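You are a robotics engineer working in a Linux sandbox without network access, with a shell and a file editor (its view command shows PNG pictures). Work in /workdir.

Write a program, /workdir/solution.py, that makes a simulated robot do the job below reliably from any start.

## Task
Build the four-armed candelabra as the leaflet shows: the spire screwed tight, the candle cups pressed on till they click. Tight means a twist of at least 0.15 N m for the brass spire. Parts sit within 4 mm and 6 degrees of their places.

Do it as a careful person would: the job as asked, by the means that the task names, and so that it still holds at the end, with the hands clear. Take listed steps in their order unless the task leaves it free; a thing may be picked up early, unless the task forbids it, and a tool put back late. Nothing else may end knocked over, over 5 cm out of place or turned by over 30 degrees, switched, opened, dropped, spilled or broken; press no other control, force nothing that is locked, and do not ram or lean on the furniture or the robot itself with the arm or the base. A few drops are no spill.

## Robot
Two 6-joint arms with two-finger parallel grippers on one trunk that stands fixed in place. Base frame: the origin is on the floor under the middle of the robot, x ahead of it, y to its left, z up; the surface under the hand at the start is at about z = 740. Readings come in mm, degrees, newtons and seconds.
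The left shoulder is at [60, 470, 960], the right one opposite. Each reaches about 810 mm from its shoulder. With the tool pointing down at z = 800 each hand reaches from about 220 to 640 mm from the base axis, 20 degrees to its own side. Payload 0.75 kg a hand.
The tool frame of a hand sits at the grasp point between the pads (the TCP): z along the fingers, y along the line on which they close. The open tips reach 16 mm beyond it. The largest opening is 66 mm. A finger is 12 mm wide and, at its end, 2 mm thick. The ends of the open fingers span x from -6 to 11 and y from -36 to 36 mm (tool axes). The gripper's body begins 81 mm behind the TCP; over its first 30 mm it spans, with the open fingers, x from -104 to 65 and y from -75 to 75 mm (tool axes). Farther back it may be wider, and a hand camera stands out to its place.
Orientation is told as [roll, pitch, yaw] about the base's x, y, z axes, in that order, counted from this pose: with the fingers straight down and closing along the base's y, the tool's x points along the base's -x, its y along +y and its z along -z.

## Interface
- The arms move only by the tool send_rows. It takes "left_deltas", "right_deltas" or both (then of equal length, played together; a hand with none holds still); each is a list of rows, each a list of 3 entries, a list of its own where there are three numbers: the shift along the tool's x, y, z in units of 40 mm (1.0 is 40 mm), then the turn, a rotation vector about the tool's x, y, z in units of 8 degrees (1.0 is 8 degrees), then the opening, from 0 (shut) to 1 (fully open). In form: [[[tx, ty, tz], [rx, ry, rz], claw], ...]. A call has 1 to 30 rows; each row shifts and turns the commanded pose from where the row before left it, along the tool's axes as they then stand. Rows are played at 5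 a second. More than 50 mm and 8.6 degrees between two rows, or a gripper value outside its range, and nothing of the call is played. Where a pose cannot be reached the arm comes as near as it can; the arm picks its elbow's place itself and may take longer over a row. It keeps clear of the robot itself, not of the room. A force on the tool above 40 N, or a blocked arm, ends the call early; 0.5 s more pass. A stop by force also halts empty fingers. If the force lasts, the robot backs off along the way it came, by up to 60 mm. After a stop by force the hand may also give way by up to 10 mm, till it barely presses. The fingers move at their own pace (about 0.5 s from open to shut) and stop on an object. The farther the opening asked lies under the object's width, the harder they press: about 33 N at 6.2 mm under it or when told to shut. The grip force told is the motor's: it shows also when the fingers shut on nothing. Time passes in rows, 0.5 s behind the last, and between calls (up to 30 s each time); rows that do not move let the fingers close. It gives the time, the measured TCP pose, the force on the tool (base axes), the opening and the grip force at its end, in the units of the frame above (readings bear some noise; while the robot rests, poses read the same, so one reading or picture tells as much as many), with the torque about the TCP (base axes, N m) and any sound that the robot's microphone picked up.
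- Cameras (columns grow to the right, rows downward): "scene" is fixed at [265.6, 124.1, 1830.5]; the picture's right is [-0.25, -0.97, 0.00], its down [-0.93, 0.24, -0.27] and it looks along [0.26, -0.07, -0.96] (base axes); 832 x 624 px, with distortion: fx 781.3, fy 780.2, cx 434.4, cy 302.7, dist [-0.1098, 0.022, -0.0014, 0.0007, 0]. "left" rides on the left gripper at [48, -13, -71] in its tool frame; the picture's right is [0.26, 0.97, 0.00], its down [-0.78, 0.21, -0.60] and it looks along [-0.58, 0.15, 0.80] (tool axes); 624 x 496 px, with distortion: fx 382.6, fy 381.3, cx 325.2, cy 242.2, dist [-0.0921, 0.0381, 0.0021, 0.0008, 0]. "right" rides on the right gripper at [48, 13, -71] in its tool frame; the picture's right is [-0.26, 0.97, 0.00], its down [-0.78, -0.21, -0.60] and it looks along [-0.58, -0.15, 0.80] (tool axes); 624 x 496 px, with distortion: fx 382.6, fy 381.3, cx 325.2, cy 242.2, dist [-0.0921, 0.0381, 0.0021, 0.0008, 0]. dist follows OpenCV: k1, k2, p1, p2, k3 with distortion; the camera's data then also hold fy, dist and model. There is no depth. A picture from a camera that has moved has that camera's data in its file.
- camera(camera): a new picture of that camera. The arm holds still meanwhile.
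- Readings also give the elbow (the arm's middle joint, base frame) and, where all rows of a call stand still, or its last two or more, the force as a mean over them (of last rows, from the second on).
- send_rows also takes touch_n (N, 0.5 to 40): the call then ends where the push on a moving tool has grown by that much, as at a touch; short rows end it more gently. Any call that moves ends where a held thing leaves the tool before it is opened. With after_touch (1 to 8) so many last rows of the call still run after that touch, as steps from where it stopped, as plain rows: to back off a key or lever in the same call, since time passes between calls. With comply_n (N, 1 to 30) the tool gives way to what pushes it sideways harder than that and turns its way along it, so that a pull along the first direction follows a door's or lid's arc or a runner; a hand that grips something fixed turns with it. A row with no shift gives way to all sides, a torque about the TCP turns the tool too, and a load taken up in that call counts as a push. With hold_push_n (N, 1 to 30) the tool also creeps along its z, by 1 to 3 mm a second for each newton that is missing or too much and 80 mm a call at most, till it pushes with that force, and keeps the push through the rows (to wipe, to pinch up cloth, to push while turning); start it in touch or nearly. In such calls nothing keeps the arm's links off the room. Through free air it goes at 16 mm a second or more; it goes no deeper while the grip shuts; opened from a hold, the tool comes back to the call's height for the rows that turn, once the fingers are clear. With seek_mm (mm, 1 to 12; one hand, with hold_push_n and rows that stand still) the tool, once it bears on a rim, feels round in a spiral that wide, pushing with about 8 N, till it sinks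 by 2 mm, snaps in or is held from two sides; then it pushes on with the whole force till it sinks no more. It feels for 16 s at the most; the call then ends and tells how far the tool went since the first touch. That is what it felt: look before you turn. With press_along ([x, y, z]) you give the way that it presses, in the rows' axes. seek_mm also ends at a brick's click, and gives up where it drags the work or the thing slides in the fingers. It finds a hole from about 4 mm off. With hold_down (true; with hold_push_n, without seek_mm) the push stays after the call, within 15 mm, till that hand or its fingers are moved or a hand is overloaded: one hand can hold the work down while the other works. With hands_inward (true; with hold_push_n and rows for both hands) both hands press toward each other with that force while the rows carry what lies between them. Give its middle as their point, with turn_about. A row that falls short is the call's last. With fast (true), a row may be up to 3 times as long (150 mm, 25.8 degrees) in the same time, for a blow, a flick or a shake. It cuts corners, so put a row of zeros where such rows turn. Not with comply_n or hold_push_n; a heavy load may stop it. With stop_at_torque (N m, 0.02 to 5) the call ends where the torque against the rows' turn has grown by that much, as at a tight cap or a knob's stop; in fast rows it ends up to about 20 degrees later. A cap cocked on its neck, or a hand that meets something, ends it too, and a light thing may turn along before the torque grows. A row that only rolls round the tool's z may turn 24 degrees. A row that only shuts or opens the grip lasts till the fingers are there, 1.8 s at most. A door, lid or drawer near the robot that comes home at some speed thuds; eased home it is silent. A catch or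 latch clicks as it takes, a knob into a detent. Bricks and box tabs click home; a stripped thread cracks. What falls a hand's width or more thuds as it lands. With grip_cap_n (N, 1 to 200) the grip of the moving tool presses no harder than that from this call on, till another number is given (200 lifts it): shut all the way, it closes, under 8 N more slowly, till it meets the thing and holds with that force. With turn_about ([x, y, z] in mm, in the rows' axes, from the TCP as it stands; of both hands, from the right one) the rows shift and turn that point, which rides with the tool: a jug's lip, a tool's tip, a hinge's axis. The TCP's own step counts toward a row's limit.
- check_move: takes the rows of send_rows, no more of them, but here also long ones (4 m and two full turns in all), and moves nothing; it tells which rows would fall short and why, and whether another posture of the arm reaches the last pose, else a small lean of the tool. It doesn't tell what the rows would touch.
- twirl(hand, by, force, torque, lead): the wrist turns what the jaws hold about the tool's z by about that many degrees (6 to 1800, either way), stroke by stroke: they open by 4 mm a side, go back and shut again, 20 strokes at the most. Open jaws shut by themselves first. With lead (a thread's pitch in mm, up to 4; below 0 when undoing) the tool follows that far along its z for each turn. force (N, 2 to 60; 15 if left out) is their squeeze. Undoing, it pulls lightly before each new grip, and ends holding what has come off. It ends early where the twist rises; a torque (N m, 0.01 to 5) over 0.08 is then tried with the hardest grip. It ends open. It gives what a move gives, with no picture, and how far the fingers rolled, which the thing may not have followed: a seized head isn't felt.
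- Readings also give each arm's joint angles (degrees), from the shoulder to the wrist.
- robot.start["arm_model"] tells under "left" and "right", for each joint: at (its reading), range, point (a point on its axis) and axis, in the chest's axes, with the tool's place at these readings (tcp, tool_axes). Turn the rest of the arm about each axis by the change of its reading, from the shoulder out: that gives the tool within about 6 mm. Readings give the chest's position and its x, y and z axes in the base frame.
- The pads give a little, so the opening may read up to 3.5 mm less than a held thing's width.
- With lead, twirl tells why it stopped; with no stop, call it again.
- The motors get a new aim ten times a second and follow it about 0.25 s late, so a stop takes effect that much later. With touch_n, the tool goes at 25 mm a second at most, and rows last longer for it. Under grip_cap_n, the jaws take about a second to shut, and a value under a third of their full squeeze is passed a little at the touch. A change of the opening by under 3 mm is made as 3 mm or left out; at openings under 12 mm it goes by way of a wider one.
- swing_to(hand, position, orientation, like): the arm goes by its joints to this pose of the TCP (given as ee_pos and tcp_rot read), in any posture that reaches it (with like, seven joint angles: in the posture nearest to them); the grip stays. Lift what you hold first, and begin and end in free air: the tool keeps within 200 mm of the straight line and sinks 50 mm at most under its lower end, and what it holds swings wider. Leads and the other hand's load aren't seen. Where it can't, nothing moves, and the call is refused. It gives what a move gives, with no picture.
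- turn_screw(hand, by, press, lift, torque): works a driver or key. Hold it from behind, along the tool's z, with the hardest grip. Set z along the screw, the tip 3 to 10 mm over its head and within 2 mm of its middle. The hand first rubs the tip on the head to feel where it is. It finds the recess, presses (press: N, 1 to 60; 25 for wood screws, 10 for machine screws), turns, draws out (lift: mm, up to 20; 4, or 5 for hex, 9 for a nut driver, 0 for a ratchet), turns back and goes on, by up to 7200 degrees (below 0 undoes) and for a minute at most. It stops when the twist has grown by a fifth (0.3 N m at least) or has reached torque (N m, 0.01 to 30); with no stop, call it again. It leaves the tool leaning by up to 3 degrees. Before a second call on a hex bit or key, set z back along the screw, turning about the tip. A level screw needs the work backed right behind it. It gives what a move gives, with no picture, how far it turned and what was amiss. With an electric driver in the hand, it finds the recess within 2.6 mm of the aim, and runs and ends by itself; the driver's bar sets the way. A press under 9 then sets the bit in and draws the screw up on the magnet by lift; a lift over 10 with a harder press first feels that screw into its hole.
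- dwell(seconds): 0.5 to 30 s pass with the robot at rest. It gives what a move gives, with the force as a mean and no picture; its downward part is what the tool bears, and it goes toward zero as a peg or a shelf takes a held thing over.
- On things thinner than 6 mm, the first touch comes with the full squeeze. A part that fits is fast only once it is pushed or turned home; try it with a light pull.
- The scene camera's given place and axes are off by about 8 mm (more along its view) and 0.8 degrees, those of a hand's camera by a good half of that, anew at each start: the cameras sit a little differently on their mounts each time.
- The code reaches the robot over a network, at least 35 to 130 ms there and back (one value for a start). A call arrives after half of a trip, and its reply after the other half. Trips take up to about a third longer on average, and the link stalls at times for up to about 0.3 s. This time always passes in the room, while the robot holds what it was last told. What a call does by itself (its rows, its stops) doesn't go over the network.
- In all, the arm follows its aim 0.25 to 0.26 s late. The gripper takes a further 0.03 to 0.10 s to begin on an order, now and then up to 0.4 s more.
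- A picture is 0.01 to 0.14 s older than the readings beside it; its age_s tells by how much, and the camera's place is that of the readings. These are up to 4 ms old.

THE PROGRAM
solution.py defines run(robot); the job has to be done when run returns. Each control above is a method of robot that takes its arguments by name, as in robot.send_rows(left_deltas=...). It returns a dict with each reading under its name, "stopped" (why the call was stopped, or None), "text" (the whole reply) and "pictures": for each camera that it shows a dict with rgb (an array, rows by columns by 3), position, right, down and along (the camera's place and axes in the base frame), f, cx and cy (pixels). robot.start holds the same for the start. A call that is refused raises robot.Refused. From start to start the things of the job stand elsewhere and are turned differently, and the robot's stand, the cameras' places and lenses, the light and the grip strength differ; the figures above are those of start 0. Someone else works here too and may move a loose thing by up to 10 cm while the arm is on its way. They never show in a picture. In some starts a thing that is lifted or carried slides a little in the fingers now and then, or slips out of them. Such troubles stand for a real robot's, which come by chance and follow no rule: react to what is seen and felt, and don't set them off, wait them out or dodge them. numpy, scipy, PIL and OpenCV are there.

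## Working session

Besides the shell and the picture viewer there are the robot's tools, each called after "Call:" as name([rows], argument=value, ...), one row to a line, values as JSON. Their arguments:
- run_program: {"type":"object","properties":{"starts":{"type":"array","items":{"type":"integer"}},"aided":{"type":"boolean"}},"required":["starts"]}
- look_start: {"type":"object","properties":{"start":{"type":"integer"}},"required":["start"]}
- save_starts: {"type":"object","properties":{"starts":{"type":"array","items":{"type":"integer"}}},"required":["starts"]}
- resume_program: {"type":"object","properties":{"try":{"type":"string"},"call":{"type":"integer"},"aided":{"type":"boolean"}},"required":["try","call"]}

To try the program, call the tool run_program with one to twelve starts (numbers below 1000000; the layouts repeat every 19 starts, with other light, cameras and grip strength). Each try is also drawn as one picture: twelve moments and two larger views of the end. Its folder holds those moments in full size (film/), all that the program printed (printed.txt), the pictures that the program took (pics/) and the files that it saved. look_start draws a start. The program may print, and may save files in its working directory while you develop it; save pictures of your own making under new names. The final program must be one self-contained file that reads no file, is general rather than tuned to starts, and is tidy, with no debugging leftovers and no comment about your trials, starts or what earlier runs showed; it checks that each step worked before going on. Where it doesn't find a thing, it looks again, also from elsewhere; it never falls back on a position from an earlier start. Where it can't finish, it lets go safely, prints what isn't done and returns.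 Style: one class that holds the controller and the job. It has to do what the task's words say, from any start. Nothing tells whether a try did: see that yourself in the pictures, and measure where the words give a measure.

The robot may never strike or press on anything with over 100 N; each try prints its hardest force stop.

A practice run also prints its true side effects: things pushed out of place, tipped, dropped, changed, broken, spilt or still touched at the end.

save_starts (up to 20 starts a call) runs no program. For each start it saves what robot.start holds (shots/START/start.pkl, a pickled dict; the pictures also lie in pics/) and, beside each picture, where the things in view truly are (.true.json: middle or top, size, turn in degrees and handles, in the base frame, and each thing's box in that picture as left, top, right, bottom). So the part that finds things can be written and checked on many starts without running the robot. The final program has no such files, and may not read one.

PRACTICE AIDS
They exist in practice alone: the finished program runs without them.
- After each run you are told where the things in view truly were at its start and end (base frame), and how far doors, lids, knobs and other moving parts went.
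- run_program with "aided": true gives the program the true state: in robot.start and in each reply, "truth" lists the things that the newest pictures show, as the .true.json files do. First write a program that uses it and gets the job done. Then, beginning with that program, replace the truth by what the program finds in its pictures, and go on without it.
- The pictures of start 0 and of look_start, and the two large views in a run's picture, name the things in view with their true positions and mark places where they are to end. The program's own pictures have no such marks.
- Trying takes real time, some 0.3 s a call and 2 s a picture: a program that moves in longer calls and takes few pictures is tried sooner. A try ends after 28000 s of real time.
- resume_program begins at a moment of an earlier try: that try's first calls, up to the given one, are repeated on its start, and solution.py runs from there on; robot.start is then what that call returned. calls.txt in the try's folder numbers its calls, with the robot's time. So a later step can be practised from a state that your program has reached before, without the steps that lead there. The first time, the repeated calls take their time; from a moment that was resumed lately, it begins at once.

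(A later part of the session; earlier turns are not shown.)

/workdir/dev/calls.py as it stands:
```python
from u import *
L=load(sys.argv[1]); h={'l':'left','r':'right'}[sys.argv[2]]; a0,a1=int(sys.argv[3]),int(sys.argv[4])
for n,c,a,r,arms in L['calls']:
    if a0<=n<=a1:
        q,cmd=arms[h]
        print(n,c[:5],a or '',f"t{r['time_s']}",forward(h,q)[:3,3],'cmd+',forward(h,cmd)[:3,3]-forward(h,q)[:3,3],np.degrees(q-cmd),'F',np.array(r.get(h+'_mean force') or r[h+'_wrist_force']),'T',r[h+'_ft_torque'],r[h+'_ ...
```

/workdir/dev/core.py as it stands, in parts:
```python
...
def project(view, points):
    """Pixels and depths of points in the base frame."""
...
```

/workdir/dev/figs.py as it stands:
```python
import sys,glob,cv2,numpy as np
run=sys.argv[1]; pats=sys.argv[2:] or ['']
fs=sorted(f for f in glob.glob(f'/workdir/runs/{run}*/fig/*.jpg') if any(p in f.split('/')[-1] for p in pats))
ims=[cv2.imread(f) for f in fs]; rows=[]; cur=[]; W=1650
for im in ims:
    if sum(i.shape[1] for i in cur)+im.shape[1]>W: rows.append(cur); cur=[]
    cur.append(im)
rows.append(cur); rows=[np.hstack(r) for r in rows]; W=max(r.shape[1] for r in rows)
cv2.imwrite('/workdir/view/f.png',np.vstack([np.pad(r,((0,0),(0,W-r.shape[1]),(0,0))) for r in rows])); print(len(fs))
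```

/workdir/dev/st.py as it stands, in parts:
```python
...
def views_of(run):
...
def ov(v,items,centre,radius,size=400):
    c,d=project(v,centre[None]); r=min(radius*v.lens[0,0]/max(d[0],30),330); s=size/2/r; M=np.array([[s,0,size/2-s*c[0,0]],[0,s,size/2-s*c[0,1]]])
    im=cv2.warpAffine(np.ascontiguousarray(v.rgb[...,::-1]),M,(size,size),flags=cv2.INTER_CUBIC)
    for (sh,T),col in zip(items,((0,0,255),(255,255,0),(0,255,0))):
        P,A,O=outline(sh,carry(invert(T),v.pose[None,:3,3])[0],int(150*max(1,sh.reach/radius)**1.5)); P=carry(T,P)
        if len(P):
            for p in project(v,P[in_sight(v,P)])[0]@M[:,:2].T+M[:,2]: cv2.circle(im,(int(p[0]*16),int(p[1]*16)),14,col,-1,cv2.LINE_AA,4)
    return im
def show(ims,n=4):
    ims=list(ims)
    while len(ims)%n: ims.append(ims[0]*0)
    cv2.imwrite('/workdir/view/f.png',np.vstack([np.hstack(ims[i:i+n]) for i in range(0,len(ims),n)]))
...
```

```bash
cd /workdir/dev && cat st.py | head -40; python3 - <<'E'
from st import *
get,ns=views_of('033_start22')
print([n for n in ns if 880<n<935])
ims=[get(n).rgb[...,::-1] for n in ns if 880<n<935][:6]
ims=[cv2.resize(np.ascontiguousarray(i),(560,445)) for i in ims]
cv2.imwrite('../view/f.png',np.vstack([np.hstack(ims[:3]),np.hstack(ims[3:6])]))
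E
```

```text
from u import *
def state(run,call):
    b=CandelabraBuilder.__new__(CandelabraBuilder); b.__dict__.update(pickle.load(open(glob.glob(f'/workdir/runs/{run}*/state_{call}.pkl')[0],'rb')))
    b.furniture=furniture(b.tray,b.leaflet); b.chance=np.random.default_rng(0); b.reply={h+'_finger_gap':(a.width if a.held else a.opening) for h,a in b.arms.items()}
    return b
def tilt(T): return round(float(np.degrees(np.arccos(-T[2,2]))))
def views_of(run):
    L=load(run); d=glob.glob(f'/workdir/runs/{run}*')[0]
    fs=sorted(glob.glob(d+'/pics/*.png'),key=lambda f:int(f.split('/')[-1].split('_')[0])); fs=[f for f in fs if not f.split('/')[-1].startswith('000_')]
    js={}
    for f in fs: js.setdefault(f.split('_')[-1][:-4],[]).append((f,np.array(json.load(open(f[:-4]+'.json'))['position'])))
    b=CandelabraBuilder.__new__(CandelabraBuilder); b.arms=L['arms']; b.scene_errors=L['scene']; b.casts=L['casts']
    V={v.ncall:v for v in L['views']}; cur={c:0 for c in js}
    for v in L['views']:
        c=v.camera
        while norm(js[c][cur[c]][1]-v.told[:3,3])>0.05: cur[c]+=1
        v.file=js[c][cur[c]][0]; cur[c]+=1
    def get(n):
        v=copy(V[n]); v.rgb=cv2.imread(v.file)[...,::-1].copy(); v.maps=[]; return b.locate(v)
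    return get,list(V)
def ov(v,items,centre,radius,size=400):
    c,d=project(v,centre[None]); r=min(radius*v.lens[0,0]/max(d[0],30),330); s=size/2/r; M=np.array([[s,0,size/2-s*c[0,0]],[0,s,size/2-s*c[0,1]]])
    im=cv2.warpAffine(np.ascontiguousarray(v.rgb[...,::-1]),M,(size,size),flags=cv2.INTER_CUBIC)
    for (sh,T),col in zip(items,((0,0,255),(255,255,0),(0,255,0))):
        P,A,O=outline(sh,carry(invert(T),v.pose[None,:3,3])[0],int(150*max(1,sh.reach/radius)**1.5)); P=carry(T,P)
        if len(P):
            for p in project(v,P[in_sight(v,P)])[0]@M[:,:2].T+M[:,2]: cv2.circle(im,(int(p[0]*16),int(p[1]*16)),14,col,-1,cv2.LINE_AA,4)
    return im
def show(ims,n=4):
    ims=list(ims)
    while len(ims)%n: ims.append(ims[0]*0)
    cv2.imwrite('/workdir/view/f.png',np.vstack([np.hstack(ims[i:i+n]) for i in range(0,len(ims),n)]))
def sd(a,b): d=step_between(a,b); return f'{d[:3]}{np.degrees(d[3:])}'
[882, 883, 894, 904, 906, 912, 914, 923, 926, 928, 934]
```

View /workdir/view/f.png

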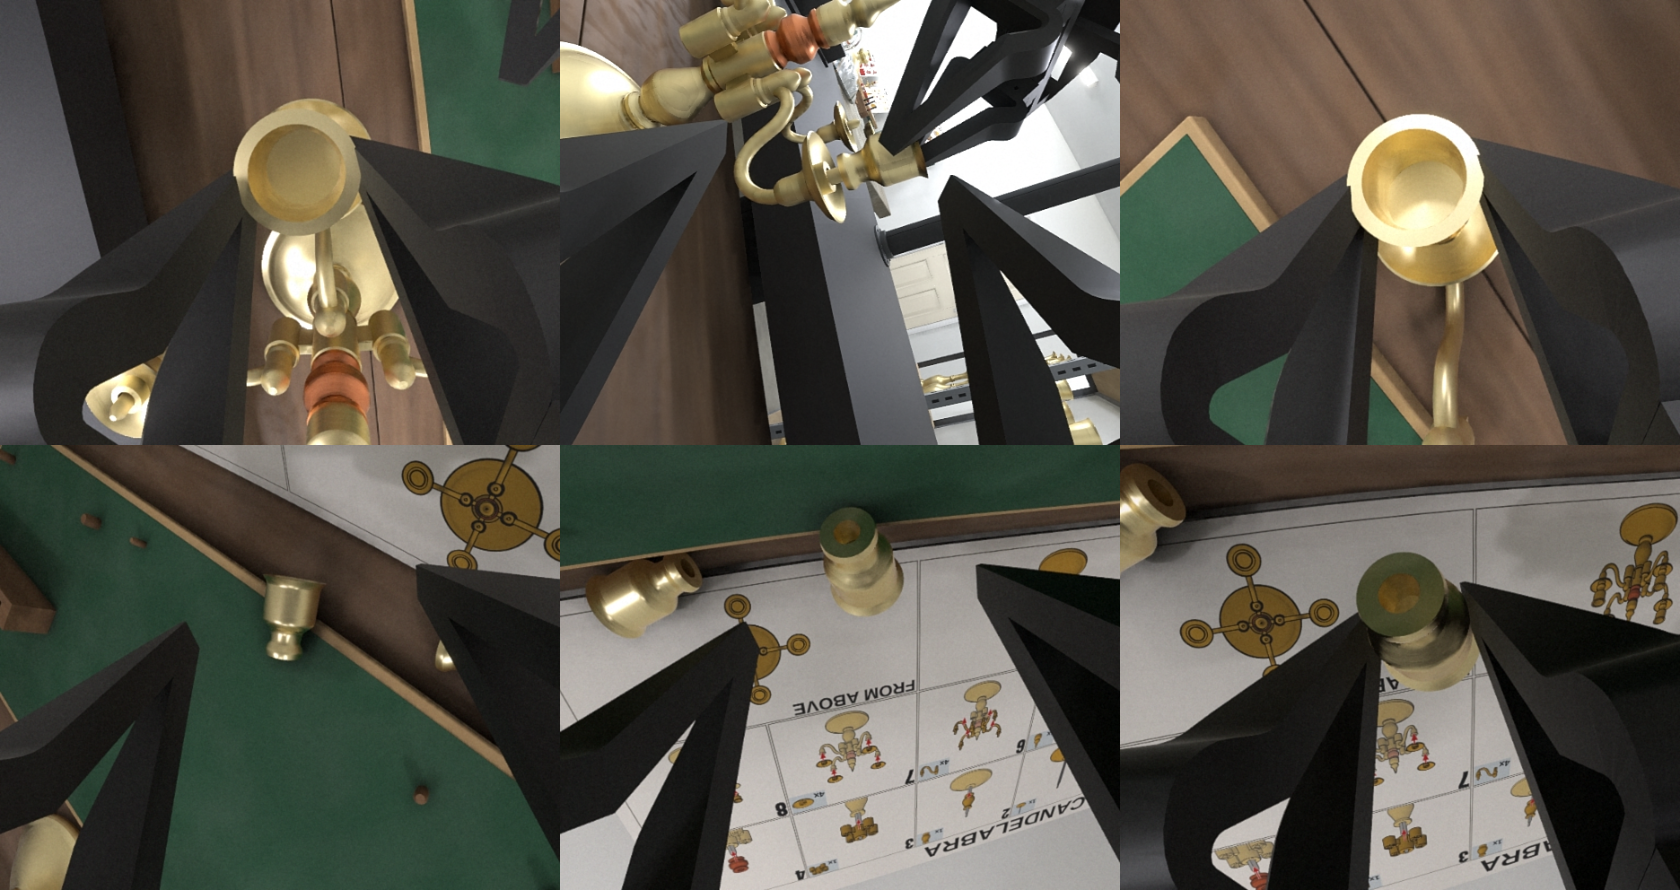

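```bash
cd /workdir/dev && python3 - <<'E'
from st import *
get,ns=views_of('033_start22')
P=np.array([[355,-275,755.]])
c=[]
for n in ns:
    if n>896:
        v=get(n); uv,d=project(v,P)
        if d[0]>30 and 0<uv[0,0]<v.rgb.shape[1] and 0<uv[0,1]<v.rgb.shape[0]: c.append((d[0],n))
print(sorted(c))
show([ov(get(n),[],P[0],90) for d,n in sorted(c)[:4]] or [cv2.imread('../runs/033_start22/film/11_1761s.png')],4 if c else 1)
E
```

```text
[(np.float64(283.9490737663213), 934), (np.float64(313.11703094710066), 928), (np.float64(346.1087334007847), 926)]
```

View /workdir/view/f.png

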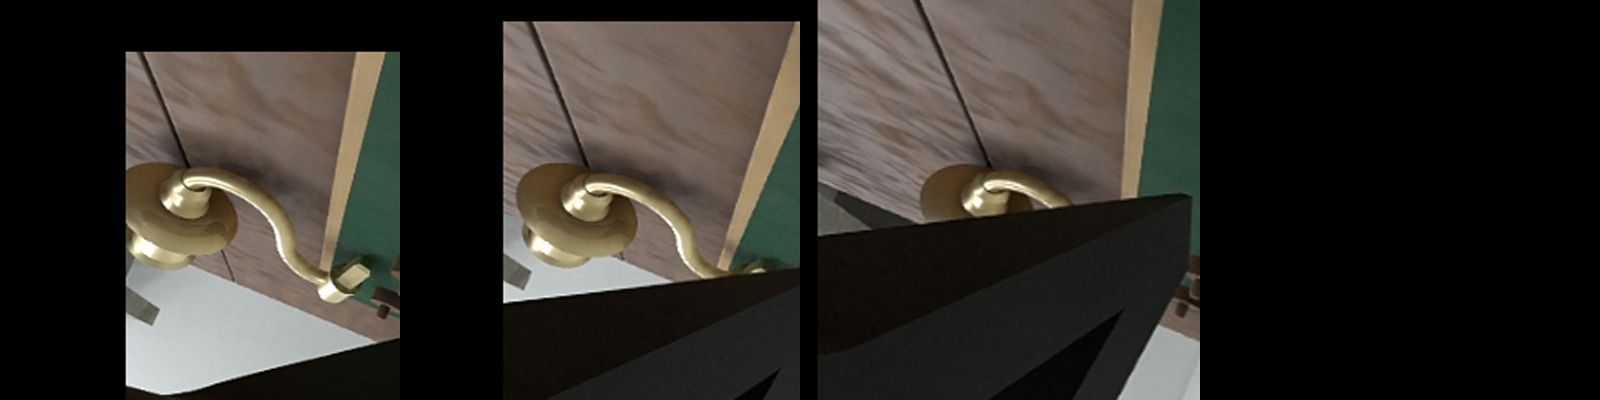

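```bash
cd /workdir && awk -F'[][]' '$2>=485 && $2<=680' runs/033_start25/log.txt | grep -vE "work sup .*[0-9]  \[" | cut -c1-200
```

```text
[485]   SEATED arm 0.1 sup 0.33/438 fill 0.98 [ 0.6 -0.1 -0.1][ 0.2 -1.8 -0.7]
[485] take arm [476. 317. 761.] left tilt 43 40 w 16.8 score -2.3 rest t=1650
[491]   refit arm [0.7, 0.69, 0.74] [-0.1  0.1 -1. ][-1.  -0.2  0.3] low 1.2
[494]   gripped 15.8
[496]   held arm gap 15.8 moved 3.5 sup 0.28/172 max 0.29  [ 1.  -0.   0.5][-1.8 -1.3 -0.4]
[496]   set down [522. 270. 786.] 39
[499]   held arm gap 15.8 moved 1.5 sup 0.24/171 max 0.26  [ 0.6  0.2 -0.9][-1.5 -0.2 -0.3]
[499]   sight seat 0.22/86 [-0.3  0.   0.2][ 0.1 -0.1 -0. ] held 0.26/257 [ 0.5 -0.  -0.8][-0.5 -0.2 -0.4] at [ 1.7 -0.2  9.2]
[502]   held arm gap 15.8 moved 0.6 sup 0.26/171 max 0.27  [ 0.2 -0.  -0.3][-0.1 -0.4 -0.1]
[502]   sight seat 0.21/98 [-0.   0.2  0.1][-0.  -0.2 -0.1] held 0.26/253 [ 0.2 -0.  -0.3][-0.2 -0.3  0.2] at [ 0.1 -1.8  3.9]
[506]   held arm gap 15.8 moved 6.2 sup 0.24/162 max 0.28  [-0.4 -0.3 -0.5][ 3.5  0.4 -1.5]
[506]   WITHDRAW 38.0
[507] TROUBLE the arm has shifted in the fingers | advance deliver set_down set_down put_on enter enter sight sight check_slip
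[507]   set down [521. 269. 787.] 38
[510]   held arm gap 15.8 moved 0.7 sup 0.25/160 max 0.27  [-0.1 -0.2  0.3][ 0.1  0.5 -0.4]
[510]   sight seat 0.25/102 [-0.1 -0.5  0. ][ 0.2 -0.2 -0.1] held 0.26/239 [ 0.1 -0.1 -0.1][-0.1 -0.1  0. ] at [ 1.7  1.1 10. ]
[513]   held arm gap 15.8 moved 0.1 sup 0.26/160 max 0.27  [ 0.1 -0.  -0. ][-0.  -0.1 -0.1]
[513]   sight seat 0.24/114 [-0.1 -0.6  0. ][ 0.2 -0.2 -0.1] held 0.26/242 [ 0.  -0.  -0.1][-0.   0.2 -0.3] at [ 0.4 -0.   4.6]
[516]   held arm gap 15.5 moved 2.7 sup 0.27/150 max 0.29  [-0.3 -0.  -0.1][ 1.9 -0.3  0.6]
[516]   sight seat 0.23/122 [-0.1 -0.3 -0. ][ 0.1 -0.1 -0.1] held 0.29/227 [-0.3  0.1  0.4][ 0.4 -0.1  0.4] at [-0.6  0.1 -0.5]
[516]   WITHDRAW 27.0
[519]   held arm gap 15.5 moved 0.3 sup 0.28/155 max 0.28  [ 0.1 -0.  -0. ][ 0.   0.1 -0.2]
[519]   sight seat 0.24/124 [-0.1 -0.8 -0. ][ 0.3 -0.2 -0.1] held 0.28/228 [ 0.  0. -0.][ 0.  -0.1 -0. ] at [-0.8  1.1  5.8]
[523]   held arm gap 15.5 moved 0.4 sup 0.29/152 max 0.30  [-0.1  0.   0. ][0.3 0.  0.1]
[523]   sight seat 0.24/126 [-0.1 -0.2 -0. ][ 0.  -0.2 -0. ] held 0.30/226 [-0.1  0.   0.1][ 0.1 -0.   0.1] at [-1.2  0.4 -0.5]
[523]   WITHDRAW 27.0
[526]   held arm gap 15.5 moved 0.3 sup 0.28/151 max 0.29  [ 0.2 -0.1 -0.2][-0.2  0.  -0.3]
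[526]   sight seat 0.28/121 [-0.2 -0.3 -0.1][ 0.3 -0.2 -0.1] held 0.28/228 [ 0.1 -0.1 -0.2][-0.1 -0.1 -0.1] at [-2.3  2.3  7.9]
[529]   held arm gap 15.5 moved 0.1 sup 0.27/153 max 0.27  [-0.  0. -0.][-0.1  0.   0. ]
[529]   sight seat 0.27/102 [-0.1 -0.2 -0. ][ 0.  -0.2 -0. ] held 0.28/229 [-0.  0.  0.][ 0.  -0.1  0.1] at [-0.2 -1.8  4.4]
[533]   held arm gap 15.5 moved 0.3 sup 0.27/145 max 0.27  [-0.  0.  0.][-0.   0.1 -0.2]
[533]   sight seat 0.20/127 [-0.1 -0.3  0. ][ 0.  -0.2  0. ] held 0.27/218 [ 0.   0.  -0.1][-0.  -0.3  0.1] at [-0.7 -2.5 -5.2]
[533]   ENTERED
[535]   slide 22.0 [-0.7 -2.5 16.8] [-0.9 -2.3  8.9] [-1.2 -1.2  1.5]
[537]   held arm gap 15.5 moved 2.0 sup 0.24/131 max 0.27  [-0.3  0.2  0. ][-1.  -0.6 -0.4]
[537]   HOME [-0.5 -3.   0.9]
[537]   let go gap 15.5
[540] take arm [522. 270. 788.] left tilt 59 60 w 12.1 score 0.3 seat t=1824
[546]   refit arm [0.3, 0.57, 0.6] [ 0.4  0.9 -4.7][-2.3 -4.5 -1.3] low 13.0
[548]   refit arm [0.52, 0.53, 0.45] [ 0.  -0.1 -0.2][-0.2  0.2  0. ] low 12.6
[551]   gripped 13.0
[553]   held arm gap 13.0 moved 23.6 sup 0.17/111 max 0.23 SWITCH 0.23/114 [-1.5 -0.   5. ][-3.2 15.2 -1.8]
[555]   held arm gap 13.0 moved 1.9 sup 0.29/157 max 0.29  [ 1.4 -0.1  0.1][ 0.2  1.4 -0. ]
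[559]   held arm gap 13.0 moved 5.7 sup 0.14/108 max 0.16  [-0.4  0.  -0.6][ 0.   3.6 -0.3]
[559]   sight seat 0.17/114 [0.3 0.  0.3][-0.1 -0.  -0.1] held 0.12/109 [ 0.  -0.  -0.1][ 0.4  0.2 -0.3] at [ 0.3  2.9 12.3]
[564]   held arm gap 13.0 moved 0.9 sup 0.14/107 max 0.19  [-0.1  0.1  0. ][-0.7  0.2  0.3]
[564]   sight seat 0.19/131 [ 0.5 -0.   0.5][-0.1 -0.  -0.2] held 0.15/112 [-0.1  0.1  0. ][-0.5 -0.   0.1] at [ 1.6 -1.5  1.9]
[568]   held arm gap 13.0 moved 21.1 sup 0.11/88 max 0.21 SWITCH 0.17/101 [ 4.5 -0.5  3.8][-4.  17.1 -0.1]
[568]   WITHDRAW 38.0
[569] TROUBLE the arm has shifted in the fingers | advance deliver install put_on enter enter sight sight check_slip
[574]   held arm gap 13.0 moved 28.1 sup 0.19/162 max 0.30 SWITCH 0.30/167 [-1.3 -0.3 -4.3][  5.1 -21.5   2.4]
[574]   WITHDRAW 38.0
[575] TROUBLE the arm has shifted in the fingers | advance deliver install put_on enter enter sight sight check_slip
[580]   held arm gap 13.0 moved 1.5 sup 0.27/157 max 0.28  [-1.5  0.2 -0.1][ 0.1  0.  -0. ]
[580]   sight seat 0.21/379 [-0.6  0.   0.1][-0.4  0.3 -0.4] held 0.28/239 [0.6 0.1 0.4][0.2 0.1 0. ] at [-0.  -0.2 12.5]
[583]   held arm gap 13.0 moved 0.5 sup 0.30/161 max 0.30  [-0.2  0.   0.4][ 0.   0.  -0.1]
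[583]   sight seat 0.20/385 [-0.4  0.  -0. ][-0.3  0.4 -0.5] held 0.30/238 [ 0.1  0.  -0.2][-0.  -0.  -0.1] at [-1.  -0.3  4.7]
[589]   held arm gap 13.0 moved 1.3 sup 0.29/145 max 0.29  [-0.1  0.1  0.1][-0. -1. -0.]
[589]   sight seat 0.19/396 [-0.2 -0.1  0.2][-0.   0.3 -0.5] held 0.29/217 [ 0.2  0.  -0.3][-0.  0.  0.] at [-0.4 -0.6 -5.4]
[589]   ENTERED
[593]   slide 22.0 [-0.4 -0.6 16.6] [ 0.5 -0.6  7.7] [-1.4 -1.1  3.9] [-1.2 -1.1  3.6] [-1.6 -1.   1.4]
[595]   held arm gap 13.0 moved 2.0 sup 0.31/112 max 0.31  [-0.4  0.   0.2][0.4 1.  0.4]
[595]   HOME [-1.6 -1.2  2. ]
[595]   let go gap 13.0
[600]   SEATED arm 0.2 sup 0.29/364 fill 0.95 [ 0.1 -0.4 -0.2][-1.6  0.2 -1.4]
[600] take pan [ 535. -195.  760.] right tilt 31 28 w 46.4 score 0.6 seat t=2047
[606]   refit pan [1.08, 1.08, 0.73, 1.02] [ 0.4 -0.4 -0.4][-0.8  0.7 -0. ] low 7.6
[609]   gripped 45.0
[611]   held pan gap 45.0 moved 1.1 sup 0.38/142 max 0.39  [-0.9  0.1  0.5][-0.2 -0.3  0.2]
[615]   held pan gap 45.0 moved 0.8 sup 0.34/264 max 0.34  [ 0.4  0.1 -0.6][ 0.3  0.4 -0.2]
[615]   sight seat 0.29/397 [-0.1  0.4  0.2][-0.1  0.3  0. ] held 0.35/263 [ 0.5  0.2 -0.7][ 0.1  0.3 -0. ] at [ 0.3  0.1 12.8]
[620]   held pan gap 45.0 moved 0.4 sup 0.36/270 max 0.36  [-0.2  0.   0.3][-0.  -0.2  0. ]
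[620]   sight seat 0.28/344 [-0.4  0.4 -0.1][-0.4  0.1  0. ] held 0.36/268 [ 0.2  0.  -0.2][-0.   0.1  0. ] at [0.1 0.7 3.1]
[625]   held pan gap 45.0 moved 0.5 sup 0.33/282 max 0.33  [-0.2 -0.1  0.4][-0.2 -0.3  0.1]
[625]   sight seat 0.25/271 [-0.4  0.2 -0.5][-0.4  0.1  0. ] held 0.34/279 [ 0.  -0.  -0.1][-0.   0.1  0. ] at [-0.7  0.5 -5.1]
[625]   ENTERED
[627]   slide 20.8 [-0.7  0.5 15.7] [-0.1 -0.8  7.4] [0.9 0.5 0.3]
[629]   held pan gap 45.0 moved 0.3 sup 0.29/255 max 0.30  [-0.2 -0.1  0.2][-0.1 -0.   0. ]
[629]   HOME [0.7 0.5 0.1]
[629]   let go gap 45.0
[634]   SEATED pan 0.6 sup 0.42/352 fill 0.96 [-0.7  0.1 -0.6][ 0.9 -0.5  0. ]
[634] take pan [ 535. -285.  760.] right tilt 19 19 w 46.3 score 0.7 seat t=2181
[640]   refit pan [1.14, 1.14, 0.9, 1.12] [ 0.4 -0.1  0.2][-0.9  0.7 -0. ] low 7.7
[646] TROUBLE the pan was missed by the fingers | advance fetch take take close_on close_on lose
[646] STOCK 1
[664] search 7 (0.75,) 1s pan[ 529 -259  753] missing {}
[664] take pan [ 529. -259.  753.] right tilt 11 19 w 46.8 score 0.6 seat t=2313
[669]   refit pan [1.09, 1.1, 1.03, 1.06] [0.2 0.2 0.1][ 0.3  0.1 -0. ] low -0.4
[672]   gripped 46.4
[673]    STOP send_rows stopped in row 8 (right hand): the held thing left the tool; the commanded pose is now the measured one
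[673] TROUBLE the pan has slipped out | advance fetch lift moved lose
[673] END built 10 faults [] t=2345 cpu=135
```

```bash
cd /workdir && python3 dev/calls.py 033_start25 r 638 647 | cut -c1-200; python3 dev/calls.py 033_start25 r 668 673| cut -c1-200;  python3 dev/calls.py 033_start25 r 605 611| cut -c1-200; grep -h "take pan" runs/03[23]_start*/log.txt -A7 | grep -E "take pan|gripped|held pan.* sup [0-9.]+/1[0-9][0-9] |TROUBLE" | cut -c1-130 | awk '/take pan/{printf "\n"} {printf "%s |", $0}' | sed -E 's/ +/ /g; s/score.*t=[0-9]+//; s/sup [0-9.\/]+ max [0-9.]+//g' | cut -c1-220; cat src/a_kin.py | sed -n 100,158p
```

```text
639 send_  t1114.0 [ 529.3 -269.5  820.4] cmd+ [4.7 5.  9.2] [-0.3  0.5  1.   0.2 -0.1 -0.5] F [-9.5 -6.4  1.5] T [0.09, -0.01, 0.11] 65.9 
641 send_  t1115.5 [ 532.1 -276.1  798.1] cmd+ [8.  0.6 9.1] [ 0.3  0.5  1.1  0.2  0.  -0.2] F [-9.7 -5.2  2.3] T [-0.07, 0.14, 0.02] 61.9 
642 send_  t1116.7 [ 533.2 -275.8  798.1] cmd+ [7.7 0.6 9.2] [ 0.3  0.6  0.9  0.2  0.1 -0.2] F [-10.3  -5.6   2. ] T [0.11, -0.04, 0.01] 61.9 
643 send_  t1118.5 [ 536.4 -283.1  776.4] cmd+ [ 3.7 -2.   4.7] [ 0.2  0.6 -0.2  0.6  0.5 -0.6] F [0.3 0.8 3. ] T [-0.05, 0.11, 0.02] 61.9 
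644 send_  t1120.4 [ 536.6 -284.2  774.5] cmd+ [ 3.5 -0.9  6.6] [ 0.3  0.6  0.2  0.  -0.1 -0.1] F [1.6 1.3 2.2] T [0.06, -0.16, 0.17] 17.6 
645 send_  t1122.0 [ 536.2 -284.   774.1] cmd+ [ 4.  -1.1  7. ] [ 0.2  0.6  0.3  0.2 -0.1 -0.1] F [0.2 0.2 1.7] T [0.05, 0.11, -0.04] 62.3 
646 send_  t1124.0 [ 531.4 -267.4  822.2] cmd+ [ 7.1  6.6 23.8] [-0.2  2.2  0.9  0.  -0.1  0.3] F [ 0.2 -0.  -5.1] T [0.07, -0.15, -0.08] 62.3 
647 send_  t1127.7 [ 378.3 -470.  1126.6] cmd+ [-1.9 -1.8  6.9] [ 0.6  0.9  0.3 -0.4  0.1  0.6] F [6.4 1.3 4. ] T [0.02, -0.09, -0.16] 65.9 
668 send_  t1176.2 [ 532.6 -263.1  817.7] cmd+ [ 6.9 -0.1  8.9] [ 0.3  0.6  0.7 -0.2  0.2  0.5] F [-11.4  -3.5   1.4] T [-0.07, -0.12, -0.12] 65.9 
670 send_  t1177.9 [ 530.8 -260.   794.7] cmd+ [0.3 3.5 4.5] [-0.2  0.5 -0.  -0.4  0.1  0.6] F [1.9 0.3 2.9] T [-0.12, 0.11, -0.07] 63.0 
671 send_  t1179.9 [ 528.6 -257.   769.9] cmd+ [0.9 5.  5.3] [-0.3  0.5  0.1 -0.6  0.2  0.6] F [ 1.  -0.2  2.7] T [-0.1, 0.11, -0.05] 63.0 
672 send_  t1181.5 [ 528.4 -255.5  769.4] cmd+ [1.1 3.5 5.8] [-0.3  0.6  0.  -0.2  0.   0.3] F [-0.9 -0.8  3.5] T [-0.01, -0.12, -0.11] 46.4 
673 send_  t1183.8 [ 531.3 -255.2  811.9] cmd+ [ 6.6  5.9 23.5] [-0.3  2.2  0.7 -0.2 -0.2 -0.4] F [ 0.2 -0.8 -4.9] T [-0.06, 0.08, -0.03] 0.0 stopped in row 8 (right hand): the held thing left the too
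605 send_  t1062.5 [ 515.1 -175.3  816.8] cmd+ [ 4.6  4.9 10.7] [-0.2  0.6  1.   0.4 -0.2 -0.3] F [-8.1 -8.4  1.7] T [0.11, 0.03, 0.09] 65.9 
607 send_  t1064.2 [ 527.1 -183.8  796. ] cmd+ [ 6.4  2.  10.9] [ 0.2  0.7  0.8  0.3 -0.   0.4] F [-9.5 -8.3  2.4] T [0.17, -0.01, -0.03] 62.6 
608 send_  t1066.0 [ 535.2 -190.9  776.1] cmd+ [ 7.4  1.1 10.4] [ 0.3  0.7  0.6  0.6  0.2 -0.5] F [-8.2 -6.4  3.1] T [-0.03, 0.08, 0.01] 62.6 
609 send_  t1067.6 [ 536.7 -190.5  776.2] cmd+ [ 5.9  0.8 10.3] [ 0.3  0.8  0.5  0.2 -0.  -0. ] F [-5.2 -3.8  2.4] T [-0.07, 0.02, -0.01] 45.0 
610 send_  t1069.7 [ 537.3 -189.9  819.9] cmd+ [ 8.3  3.  24.5] [ 0.3  2.1  0.8  0.3 -0.   0.3] F [ 2.8  3.4 -4.8] T [-0.11, -0.02, -0.13] 45.0 

[684] take pan [ 536. -183. 763.] right tilt 31 29 w 46.4  |[694] gripped 45.6 |[696] held pan gap 45.5 moved 2.3  [-0. -0.3 -0.5][ 4.2 -0.5 -2.5] |
[716] take pan [ 538. -273. 763.] right tilt 20 19 w 46.3  |[726] gripped 45.3 |[728] held pan gap 45.2 moved 1.9  [-1.5 0.4 1. ][0. 0.2 0.1] |
[752] take pan [ 452. -185. 762.] right tilt 20 19 w 46.3  |[761] gripped 45.0 |[763] held pan gap 45.0 moved 2.1  [-1. 0.1 -1.3][ 1.3 -0.2 -0.4] |
[787] take pan [ 453. -274. 762.] right tilt 10 12 w 46.3  |[796] gripped 44.8 |[798] held pan gap 44.8 moved 2.2  [-0.5 0.3 -2. ][ 0.1 -0.3 -0. ] |
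[770] take pan [ 535. -196. 760.] right tilt 31 29 w 46.4  |[780] gripped 45.4 |[782] held pan gap 45.4 moved 24.4  SWITCH 0.56/170 [3.4 0.1 3. ][-3.2 53.6 7.2] |[785] TROUBLE the pan has slipped out | advance deliver in
[803] take pan [ 534. -286. 760.] right tilt 31 29 w 46.4  |[812] gripped 43.9 |[814] held pan gap 43.9 moved 4.5  [-2.7 -0.2 -3.1][ 0.7 -0.4 -0.5] |
[839] take pan [ 562. -213. 753.] right tilt 19 19 w 46.8  |[849] gripped 45.0 |[851] held pan gap 45.0 moved 1.9  [ 1.6 0.2 -0.3][-1. -0.5 -0.3] |
[880] take pan [ 449. -195. 761.] right tilt 9 8 w 46.3  |[890] gripped 43.9 |[892] held pan gap 43.9 moved 2.6  [-1.1 -0. -2. ][1. 0.4 0.2] |
[915] take pan [ 449. -285. 761.] right tilt 8 12 w 46.3  |[925] gripped 43.6 |[927] held pan gap 43.6 moved 3.3  [-1. 0.1 -2.5][-1.7 -0.2 -0.3] |
[965] take pan [ 534. -193. 757.] right tilt 30 29 w 46.4  |[975] gripped 45.6 |[977] held pan gap 45.6 moved 1.9  [ 0.4 -0. 1.5][ 0.8 -0.4 -0.4] |
[1004] take pan [ 534. -283. 757.] right tilt 20 19 w 46.3  |[1014] gripped 44.0 |[1016] held pan gap 43.7 moved 8.6  [-1.7 0.3 -1.5][ -0.1 -18.4 0.1] |[1021] held pan gap 43.7 moved 2.2  [-1.2 -0.6 -1.6][ 0.2 -0.1 -0. ]
[1026] take pan [ 449. -193. 758.] right tilt 20 19 w 46.3  |[1035] gripped 44.8 |[1037] held pan gap 44.8 moved 3.0  [-1.6 -0. -2. ][ 1. -0.2 -0.4] |
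[1058] take pan [ 449. -283. 758.] right tilt 10 9 w 46.3  |[1067] gripped 44.6 |[1069] held pan gap 44.6 moved 1.9  [-1.1 0.2 -1.2][0.6 0.3 0.1] |
[1093] take pan [ 290. -181. 737.] right tilt 0 2 w 46.7  |[1103] gripped 46.4 |[1105] held pan gap 46.4 moved 1.1  [-0.8 0.2 -0.6][ 0.4 -0. 0. ] |
[617] take pan [ 536. -191. 756.] right tilt 30 28 w 46.4  |[627] gripped 45.1 |[629] held pan gap 45.1 moved 2.2  [-0.5 0.3 1.7][-1. -0.7 0.7] |[630] TROUBLE the pan has slipped out | advance deliver install put_on trav
[648] take pan [ 538. -282. 756.] right tilt 30 28 w 46.4  |[656] gripped 44.5 |[658] held pan gap 44.5 moved 4.4  [-3.2 0.4 -1.1][-2.6 -1.2 1.6] |
[681] take pan [ 451. -193. 756.] right tilt 20 18 w 46.3  |[691] gripped 45.1 |[693] held pan gap 45.1 moved 2.0  [-1.3 0.4 1. ][ 1.4 -0.2 -0.4] |
[715] take pan [ 453. -283. 757.] right tilt 10 9 w 46.3  |[725] gripped 44.2 |[727] held pan gap 44.2 moved 1.6  [-0.2 0.3 -1.2][ 0.4 -0.7 0. ] |
[796] take pan [ 432. -118. 759.] right tilt 19 19 w 47.4  |[803] gripped 44.0 |[805] held pan gap 44.0 moved 9.3  SWITCH 0.50/149 [-6.1 1.8 -3.2][13.8 -3.4 -0.5] |[810] held pan gap 44.0 moved 3.8  SWITCH 0.60/138 [ 0.3
[878] take pan [ 233. -249. 748.] right tilt 31 31 w 47.4  |[886] gripped 42.6 |[887] TROUBLE the pan has slipped out | advance fetch free_up lift moved lose |
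[686] take pan [ 535. -207. 761.] right tilt 20 19 w 46.3  |[695] gripped 44.0 |[697] held pan gap 44.0 moved 3.7  [ 0.1 -0.5 -2.3][ 3.3 0. -1.4] |
[718] take pan [ 537. -297. 761.] right tilt 20 19 w 46.3  |[728] gripped 43.6 |[730] held pan gap 43.6 moved 4.1  [-2. 0.3 -2.3][-2.5 -0.9 0.9] |
[750] take pan [ 450. -210. 761.] right tilt 10 9 w 46.3  |[759] gripped 43.6 |[761] held pan gap 43.6 moved 2.5  [-0.7 0.1 -1.9][-1.2 0.1 -0.2] |
[783] take pan [ 452. -300. 761.] right tilt 10 11 w 46.3  |[792] gripped 43.6 |[794] held pan gap 43.6 moved 3.4  [-0.4 -0. -1.5][0.3 5.1 0. ] |
[600] take pan [ 535. -195. 760.] right tilt 31 28 w 46.4  |[609] gripped 45.0 |[611] held pan gap 45.0 moved 1.1  [-0.9 0.1 0.5][-0.2 -0.3 0.2] |
[634] take pan [ 535. -285. 760.] right tilt 19 19 w 46.3  |[646] TROUBLE the pan was missed by the fingers | advance fetch take take close_on close_on lose |
[664] take pan [ 529. -259. 753.] right tilt 11 19 w 46.8  |[672] gripped 46.4 |[673] TROUBLE the pan has slipped out | advance fetch lift moved lose |
[567] take pan [ 527. -196. 756.] right tilt 30 29 w 46.4  |[577] gripped 45.4 |[579] held pan gap 45.4 moved 2.4  [-0.7 0.2 2.1][ 0.3 -0.5 -0.1] |
[601] take pan [ 526. -286. 756.] right tilt 20 18 w 46.3  |[610] gripped 44.9 |[612] held pan gap 44.9 moved 0.9  [-0.6 0.5 -0. ][-0.5 -0.1 0.3] |
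[636] take pan [ 442. -196. 757.] right tilt 20 19 w 46.3  |[645] gripped 44.5 |[647] held pan gap 44.5 moved 2.4  [ 1. 0.4 -1.1][ 0.3 -2.2 0. ] |
[672] take pan [ 441. -286. 756.] right tilt 10 11 w 46.3  |[681] gripped 43.5 |[683] held pan gap 43.5 moved 3.2  [-1.8 0.3 -2.1][ 0.8 -1.3 0.1] |
[728] take pan [ 533. -295. 759.] right tilt 30 29 w 46.4  |[737] gripped 45.3 |[739] held pan gap 45.3 moved 2.2  [-2. -0. -0.5][-0. -0.8 0. ] |
[775] take pan [ 533. -385. 759.] right tilt 20 18 w 46.3  |[785] gripped 45.1 |[787] held pan gap 45.1 moved 1.0  [-0.8 0.3 -0.3][-0.2 -0.1 0.2] |
[807] take pan [ 448. -295. 759.] right tilt 20 19 w 46.3  |[816] gripped 44.4 |[818] held pan gap 44.4 moved 2.5  [ 0.8 0.1 -1.3][-0.4 -2.4 -0.2] |
[842] take pan [ 448. -385. 759.] right tilt 10 11 w 46.3  |[851] gripped 45.3 |[853] held pan gap 45.1 moved 1.3  [-1.1 0.4 -0.2][-1.4 0.1 -0.3] |
[832] take pan [ 534. -193. 758.] right tilt 30 29 w 46.4  |[843] gripped 45.6 |[845] held pan gap 45.6 moved 1.9  [-1.2 -0.2 1.2][ 0.9 -0.1 -0.6] |
[866] take pan [ 534. -284. 758.] right tilt 20 18 w 46.3  |[876] gripped 45.1 |[878] held pan gap 45.1 moved 1.6  [-1.3 0.2 -0.3][ 0.5 -0.6 -0.1] |
[901] take pan [ 449. -194. 758.] right tilt 11 10 w 46.3  |[910] gripped 45.1 |[912] held pan gap 45.1 moved 1.4  [-0. 0.1 -1.2][ 0.2 -0.2 0. ] |
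[933] take pan [ 449. -284. 758.] right tilt 12 12 w 46.3  |[943] gripped 43.7 |[945] held pan gap 42.1 moved 7.1  SWITCH 0.44/144 [-0.3 0.3 -4.6][-5.8 0.3 -3.8] |
[678] take pan [ 536. -268. 764.] right tilt 30 28 w 46.4  |[688] gripped 45.1 |[690] held pan gap 45.1 moved 1.6  [-1.4 -0.1 -0.8][-0.1 -0.1 0. ] |
[717] take pan [ 534. -358. 764.] right tilt 21 19 w 46.3  |[726] gripped 44.0 |[728] held pan gap 44.0 moved 2.7  [-1.4 -0.2 -2. ][-0.4 -0.6 0.1] |
[766] take pan [ 450. -266. 763.] right tilt 10 8 w 46.3  |[775] gripped 45.1 |[777] held pan gap 45.1 moved 2.5  [ 1.1 0.2 -1.5][-1.6 0.7 -0.3] |
[801] take pan [ 449. -356. 763.] right tilt 9 11 w 46.3  |[810] gripped 44.8 |[812] held pan gap 44.8 moved 2.0  [-0.4 -0. -1.7][ 0.6 -0. 0.1] |
def links(hand, q):
    """Poses of the elbow, the wrist and the tool for joint angles q (..., 6)."""
    q, s = np.asarray(q, float), SIDE[hand]
    crank = shift(UPPER_ARM * np.sin(ELBOW_CRANK), 0, UPPER_ARM * np.cos(ELBOW_CRANK))
    elbow = shift(*shoulder(hand)) @ turn(2, s * q[..., 0]) @ turn(1, q[..., 1]) @ crank
    elbow = elbow @ turn(1, q[..., 2] - np.pi / 2)
    wrist = elbow @ shift(FOREARM, 0, 0) @ turn(0, s * q[..., 3])
    tool = wrist @ turn(1, q[..., 4]) @ turn(0, s * q[..., 5]) @ shift(HAND_LENGTH, 0, 0)
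    return elbow, wrist, tool @ turn(1, np.pi / 2)


def forward(hand, q):
    return links(hand, q)[2]


def inverse(hand, tool):
    """Joint angles for tool poses, with the wrist bent forward; NaN beyond the arm's length."""
    s = SIDE[hand]
    w = tool[..., :3, 3] - HAND_LENGTH * tool[..., :3, 2] - shoulder(hand)
    bearing, r, d = np.arctan2(w[..., 1], w[..., 0]), norm(w[..., :2]), norm(w)
    with np.errstate(invalid="ignore"):
        at_shoulder = np.arccos((UPPER_ARM**2 + d**2 - FOREARM**2) / (2 * UPPER_ARM * d))
        at_elbow = np.arccos((UPPER_ARM**2 + FOREARM**2 - d**2) / (2 * UPPER_ARM * FOREARM))
    q2 = np.arctan2(r, w[..., 2]) - at_shoulder - ELBOW_CRANK
    q3 = np.pi - at_elbow + ELBOW_CRANK
    m = turn(1, np.pi / 2 - q2 - q3) @ turn(2, -bearing) @ tool @ turn(1, -np.pi / 2)
    q4, q6 = np.arctan2(m[..., 1, 0], -m[..., 2, 0]), np.arctan2(m[..., 0, 1], m[..., 0, 2])
    q5 = np.arccos(np.clip(m[..., 0, 0], -1, 1))
    return np.stack([s * bearing, q2, q3, s * q4, q5, s * q6], -1)


def jacobian(hand, q):
    """How the tool's place and turn follow each joint (6 x 6)."""
    tool, moved = forward(hand, q), forward(hand, q + 1e-5 * np.eye(6))
    return np.column_stack([step_between(tool, m) for m in moved]) / 1e-5


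def gravity_torque(hand, q, load=0.0):
    """Rough torque on each joint, in N m, of the arm's own weight and of so many kg at the tool."""
    def energy(angles):
        elbow, wrist, tool = links(hand, angles)
        gripper = tool[..., 2, 3] - 110 * tool[..., 2, 2] - 8 * tool[..., 2, 0]
        return 9.81e-3 * (0.83 * elbow[..., 2, 3] + 0.48 * wrist[..., 2, 3] + 0.7 * gripper + load * tool[..., 2, 3])
    q = np.asarray(q, float)[..., None, :]
    return (energy(q) - energy(q + 1e-4 * np.eye(6))) / 1e-4


def read_pose(reply, hand):
    spin = Rotation.from_euler("xyz", reply[hand + "_tcp_rot"], degrees=True).as_matrix()
    return pose_of(spin @ FINGERS_DOWN, reply[hand + "_ee_pos"])


def read_joints(reply, hand):
    """Motor angles, refined beyond their rounding by the finer reading of the tool's place."""
    q = rad(np.delete(reply[hand + "_joint angles"], 2))
    weight = 1 / np.r_[[0.07] * 3, rad([0.04] * 9)]
    lever = np.vstack([jacobian(hand, q), np.eye(6)])
    miss = np.r_[step_between(forward(hand, q), read_pose(reply, hand)), np.zeros(6)]
    return q + np.linalg.lstsq(lever * weight[:, None], miss * weight, rcond=None)[0]
```

```bash
cd /workdir && awk -F'[][]' '$2>=625 && $2<=890' runs/033_start21/log.txt | grep -vE "work sup .*[0-9]  \[|sight seat|held pan gap .* moved 0" | cut -c1-200; grep -n "FINGER_SLICES =" -A6 src/*.py;  python3 dev/figs.py 033_start21 0629_ found_pan 0796_ 0800_ 0805_ 0810_ 0883_
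```

```text
[627]   gripped 45.1
[629]   held pan gap 45.1 moved 2.2 sup 0.41/141 max 0.41  [-0.5  0.3  1.7][-1.  -0.7  0.7]
[630]    STOP send_rows stopped in row 10 (right hand): the held thing left the tool; the commanded pose is now the measured one
[630]    SOUND thud
[630] TROUBLE the pan has slipped out | advance deliver install put_on travel go moved lose
[630] STOCK 1
[648] search 7 (0.75,) 3s pan[446 -66 759] missing {}
[648] take pan [ 538. -282.  756.] right tilt 30 28 w 46.4 score 0.7 seat t=2252
[653]   refit pan [1.11, 1.11, 0.79, 1.05] [-0.4  0.2  0.5][-0.5  0.6  0. ] low 9.4
[656]   gripped 44.5
[658]   held pan gap 44.5 moved 4.4 sup 0.35/136 max 0.36  [-3.2  0.4 -1.1][-2.6 -1.2  1.6]
[662]   held pan gap 44.5 moved 1.0 sup 0.36/254 max 0.38  [ 0.5  0.2 -0.7][-0.2  0.5 -0. ]
[672]   ENTERED
[674]   slide 20.8 [ 0.8 -0.1 13.7] [-0.4 -0.7  4.5] [-0.9  0.4  0.1]
[676]   HOME [-0.6  0.5 -0.2]
[676]   let go gap 44.5
[681]   SEATED pan 0.3 sup 0.43/333 fill 0.99 [-0.   0.5 -0.3][ 0.7 -0.3  0. ]
[681] take pan [ 451. -193.  756.] right tilt 20 18 w 46.3 score 0.8 seat t=2377
[688]   refit pan [1.04, 1.04, 0.9, 0.95] [-0.4  0.   0.9][-0.7  1.2 -0. ] low 9.8
[691]   gripped 45.1
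[693]   held pan gap 45.1 moved 2.0 sup 0.40/158 max 0.40  [-1.3  0.4  1. ][ 1.4 -0.2 -0.4]
[706]   ENTERED
[708]   slide 20.8 [-0.4 -0.2 14.4] [-0.8  0.4  7.3] [-1.   0.4  0.7]
[710]   HOME [-0.6  0.8  0.5]
[710]   let go gap 45.1
[715]   SEATED pan 0.3 sup 0.53/325 fill 0.96 [ 0.7 -0.4 -0.3][-0.5 -0.9  0. ]
[715] take pan [ 453. -283.  757.] right tilt 10 9 w 46.3 score 0.9 seat t=2503
[721]   refit pan [1.07, 1.07, 0.88, 1.08] [-0.3  0.2  0.1][-0.   0.2 -0. ] low 9.4
[725]   gripped 44.2
[727]   held pan gap 44.2 moved 1.6 sup 0.50/150 max 0.51  [-0.2  0.3 -1.2][ 0.4 -0.7  0. ]
[738]   ENTERED
[740]   slide 20.8 [-0.  -0.1 15.1] [-0.8  0.3  6.7] [-0.9  0.1  0.4]
[742]   HOME [-0.8 -0.1 -0. ]
[742]   let go gap 44.2
[747]   SEATED pan 0.5 sup 0.41/436 fill 0.97 [ 0.   1.1 -0.5][-0.1  1.4 -0. ]
[747] SHOVE pan [446. -66. 759.] right [ -71.  -128.7   -0.4] 30
[760] TROUBLE the pan has been pushed to a better place | advance fetch free_up shove shove lose
[760] STOCK 2
[796] search 15 (0.7,) 6s pan[ 432 -118  759] missing {}
[796] take pan [ 432. -118.  759.] right tilt 19 19 w 47.4 score -1.9 seat t=2862
[800]   refit pan [1.19, 1.2, 0.59, 1.23] [-0.3 -0.1  0.6][ 2.  -0.1 -0. ] low 1.2
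[803]   gripped 44.0
[805]   held pan gap 44.0 moved 9.3 sup 0.39/141 max 0.50 SWITCH 0.50/149 [-6.1  1.8 -3.2][13.8 -3.4 -0.5]
[807]   held pan gap 44.0 moved 7.7 sup 0.48/236 max 0.54  [-6.3  0.1 -3.2][ 4.3 -2.1  1.8]
[807]   set down [ 293. -203.  760.] 58
[810]   held pan gap 44.0 moved 3.8 sup 0.46/136 max 0.60 SWITCH 0.60/138 [ 0.3  0.8 -1.1][ 9.3  2.6 -6.9]
[812]    STOP send_rows stopped in row 6 (right hand): the held thing left the tool; the commanded pose is now the measured one
[812] TROUBLE the pan has slipped out | advance deliver put_aside set_down set_down moved lose
[812] STOCK 1
[831] search 7 (0.75,) 1s pan[ 258 -181  746] missing {}
[831] SHOVE pan [ 258. -181.  746.] right [   3.  -154.    -0.4] 0
[843] TROUBLE the pan has been pushed to a better place | advance fetch free_up shove shove lose
[843] STOCK 2
[878] search 15 (0.7,) 7s pan[ 233 -249  748] missing {}
[878] take pan [ 233. -249.  748.] right tilt 31 31 w 47.4 score -0.3 seat t=3210
[882]   refit pan [1.19, 1.17, 0.67, 1.23] [ 0.2 -0.1 -0.5][ 0.3 -0.7 -0. ] low 1.6
[886]   gripped 42.6
[887]    STOP send_rows stopped in row 3 (right hand): the held thing left the tool; the commanded pose is now the measured one
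[887] TROUBLE the pan has slipped out | advance fetch free_up lift moved lose
[887] END built 12 faults [] t=3228 cpu=226
src/d_fit.py:16:FINGER_SLICES = np.array([[15.5, -1.5, 8, 0, 2.2], [-35, -22, 22, 3.5, 25], [-52, -29, 30, 5, 28], [-75, -23, 23, 5, 31]])
src/d_fit.py-17-FINGERS = block(*FINGER_SLICES), block(*FINGER_SLICES * [1, 1, 1, -1, -1])
src/d_fit.py-18-GRIPPER = (block([-73, -30, 30, -78, 78], [-105, -30, 30, -78, 78]),
src/d_fit.py-19-           block([-84, -40, 30, -30, 30], [-228, -32, 32, -32, 32]),
src/d_fit.py-20-           block([-95, -122, -40, -30, 30], [-143, -122, -40, -30, 30]),
src/d_fit.py-21-           block([-68, 42, 60, -24, 24], [-82, 28, 67, -26, 26], [-96, 28, 60, -24, 24]))
src/d_fit.py-22-FOREARM_BLOCK = block([-35, -FOREARM, 20, -36, 36], [45, -FOREARM, 20, -36, 36])
8
```

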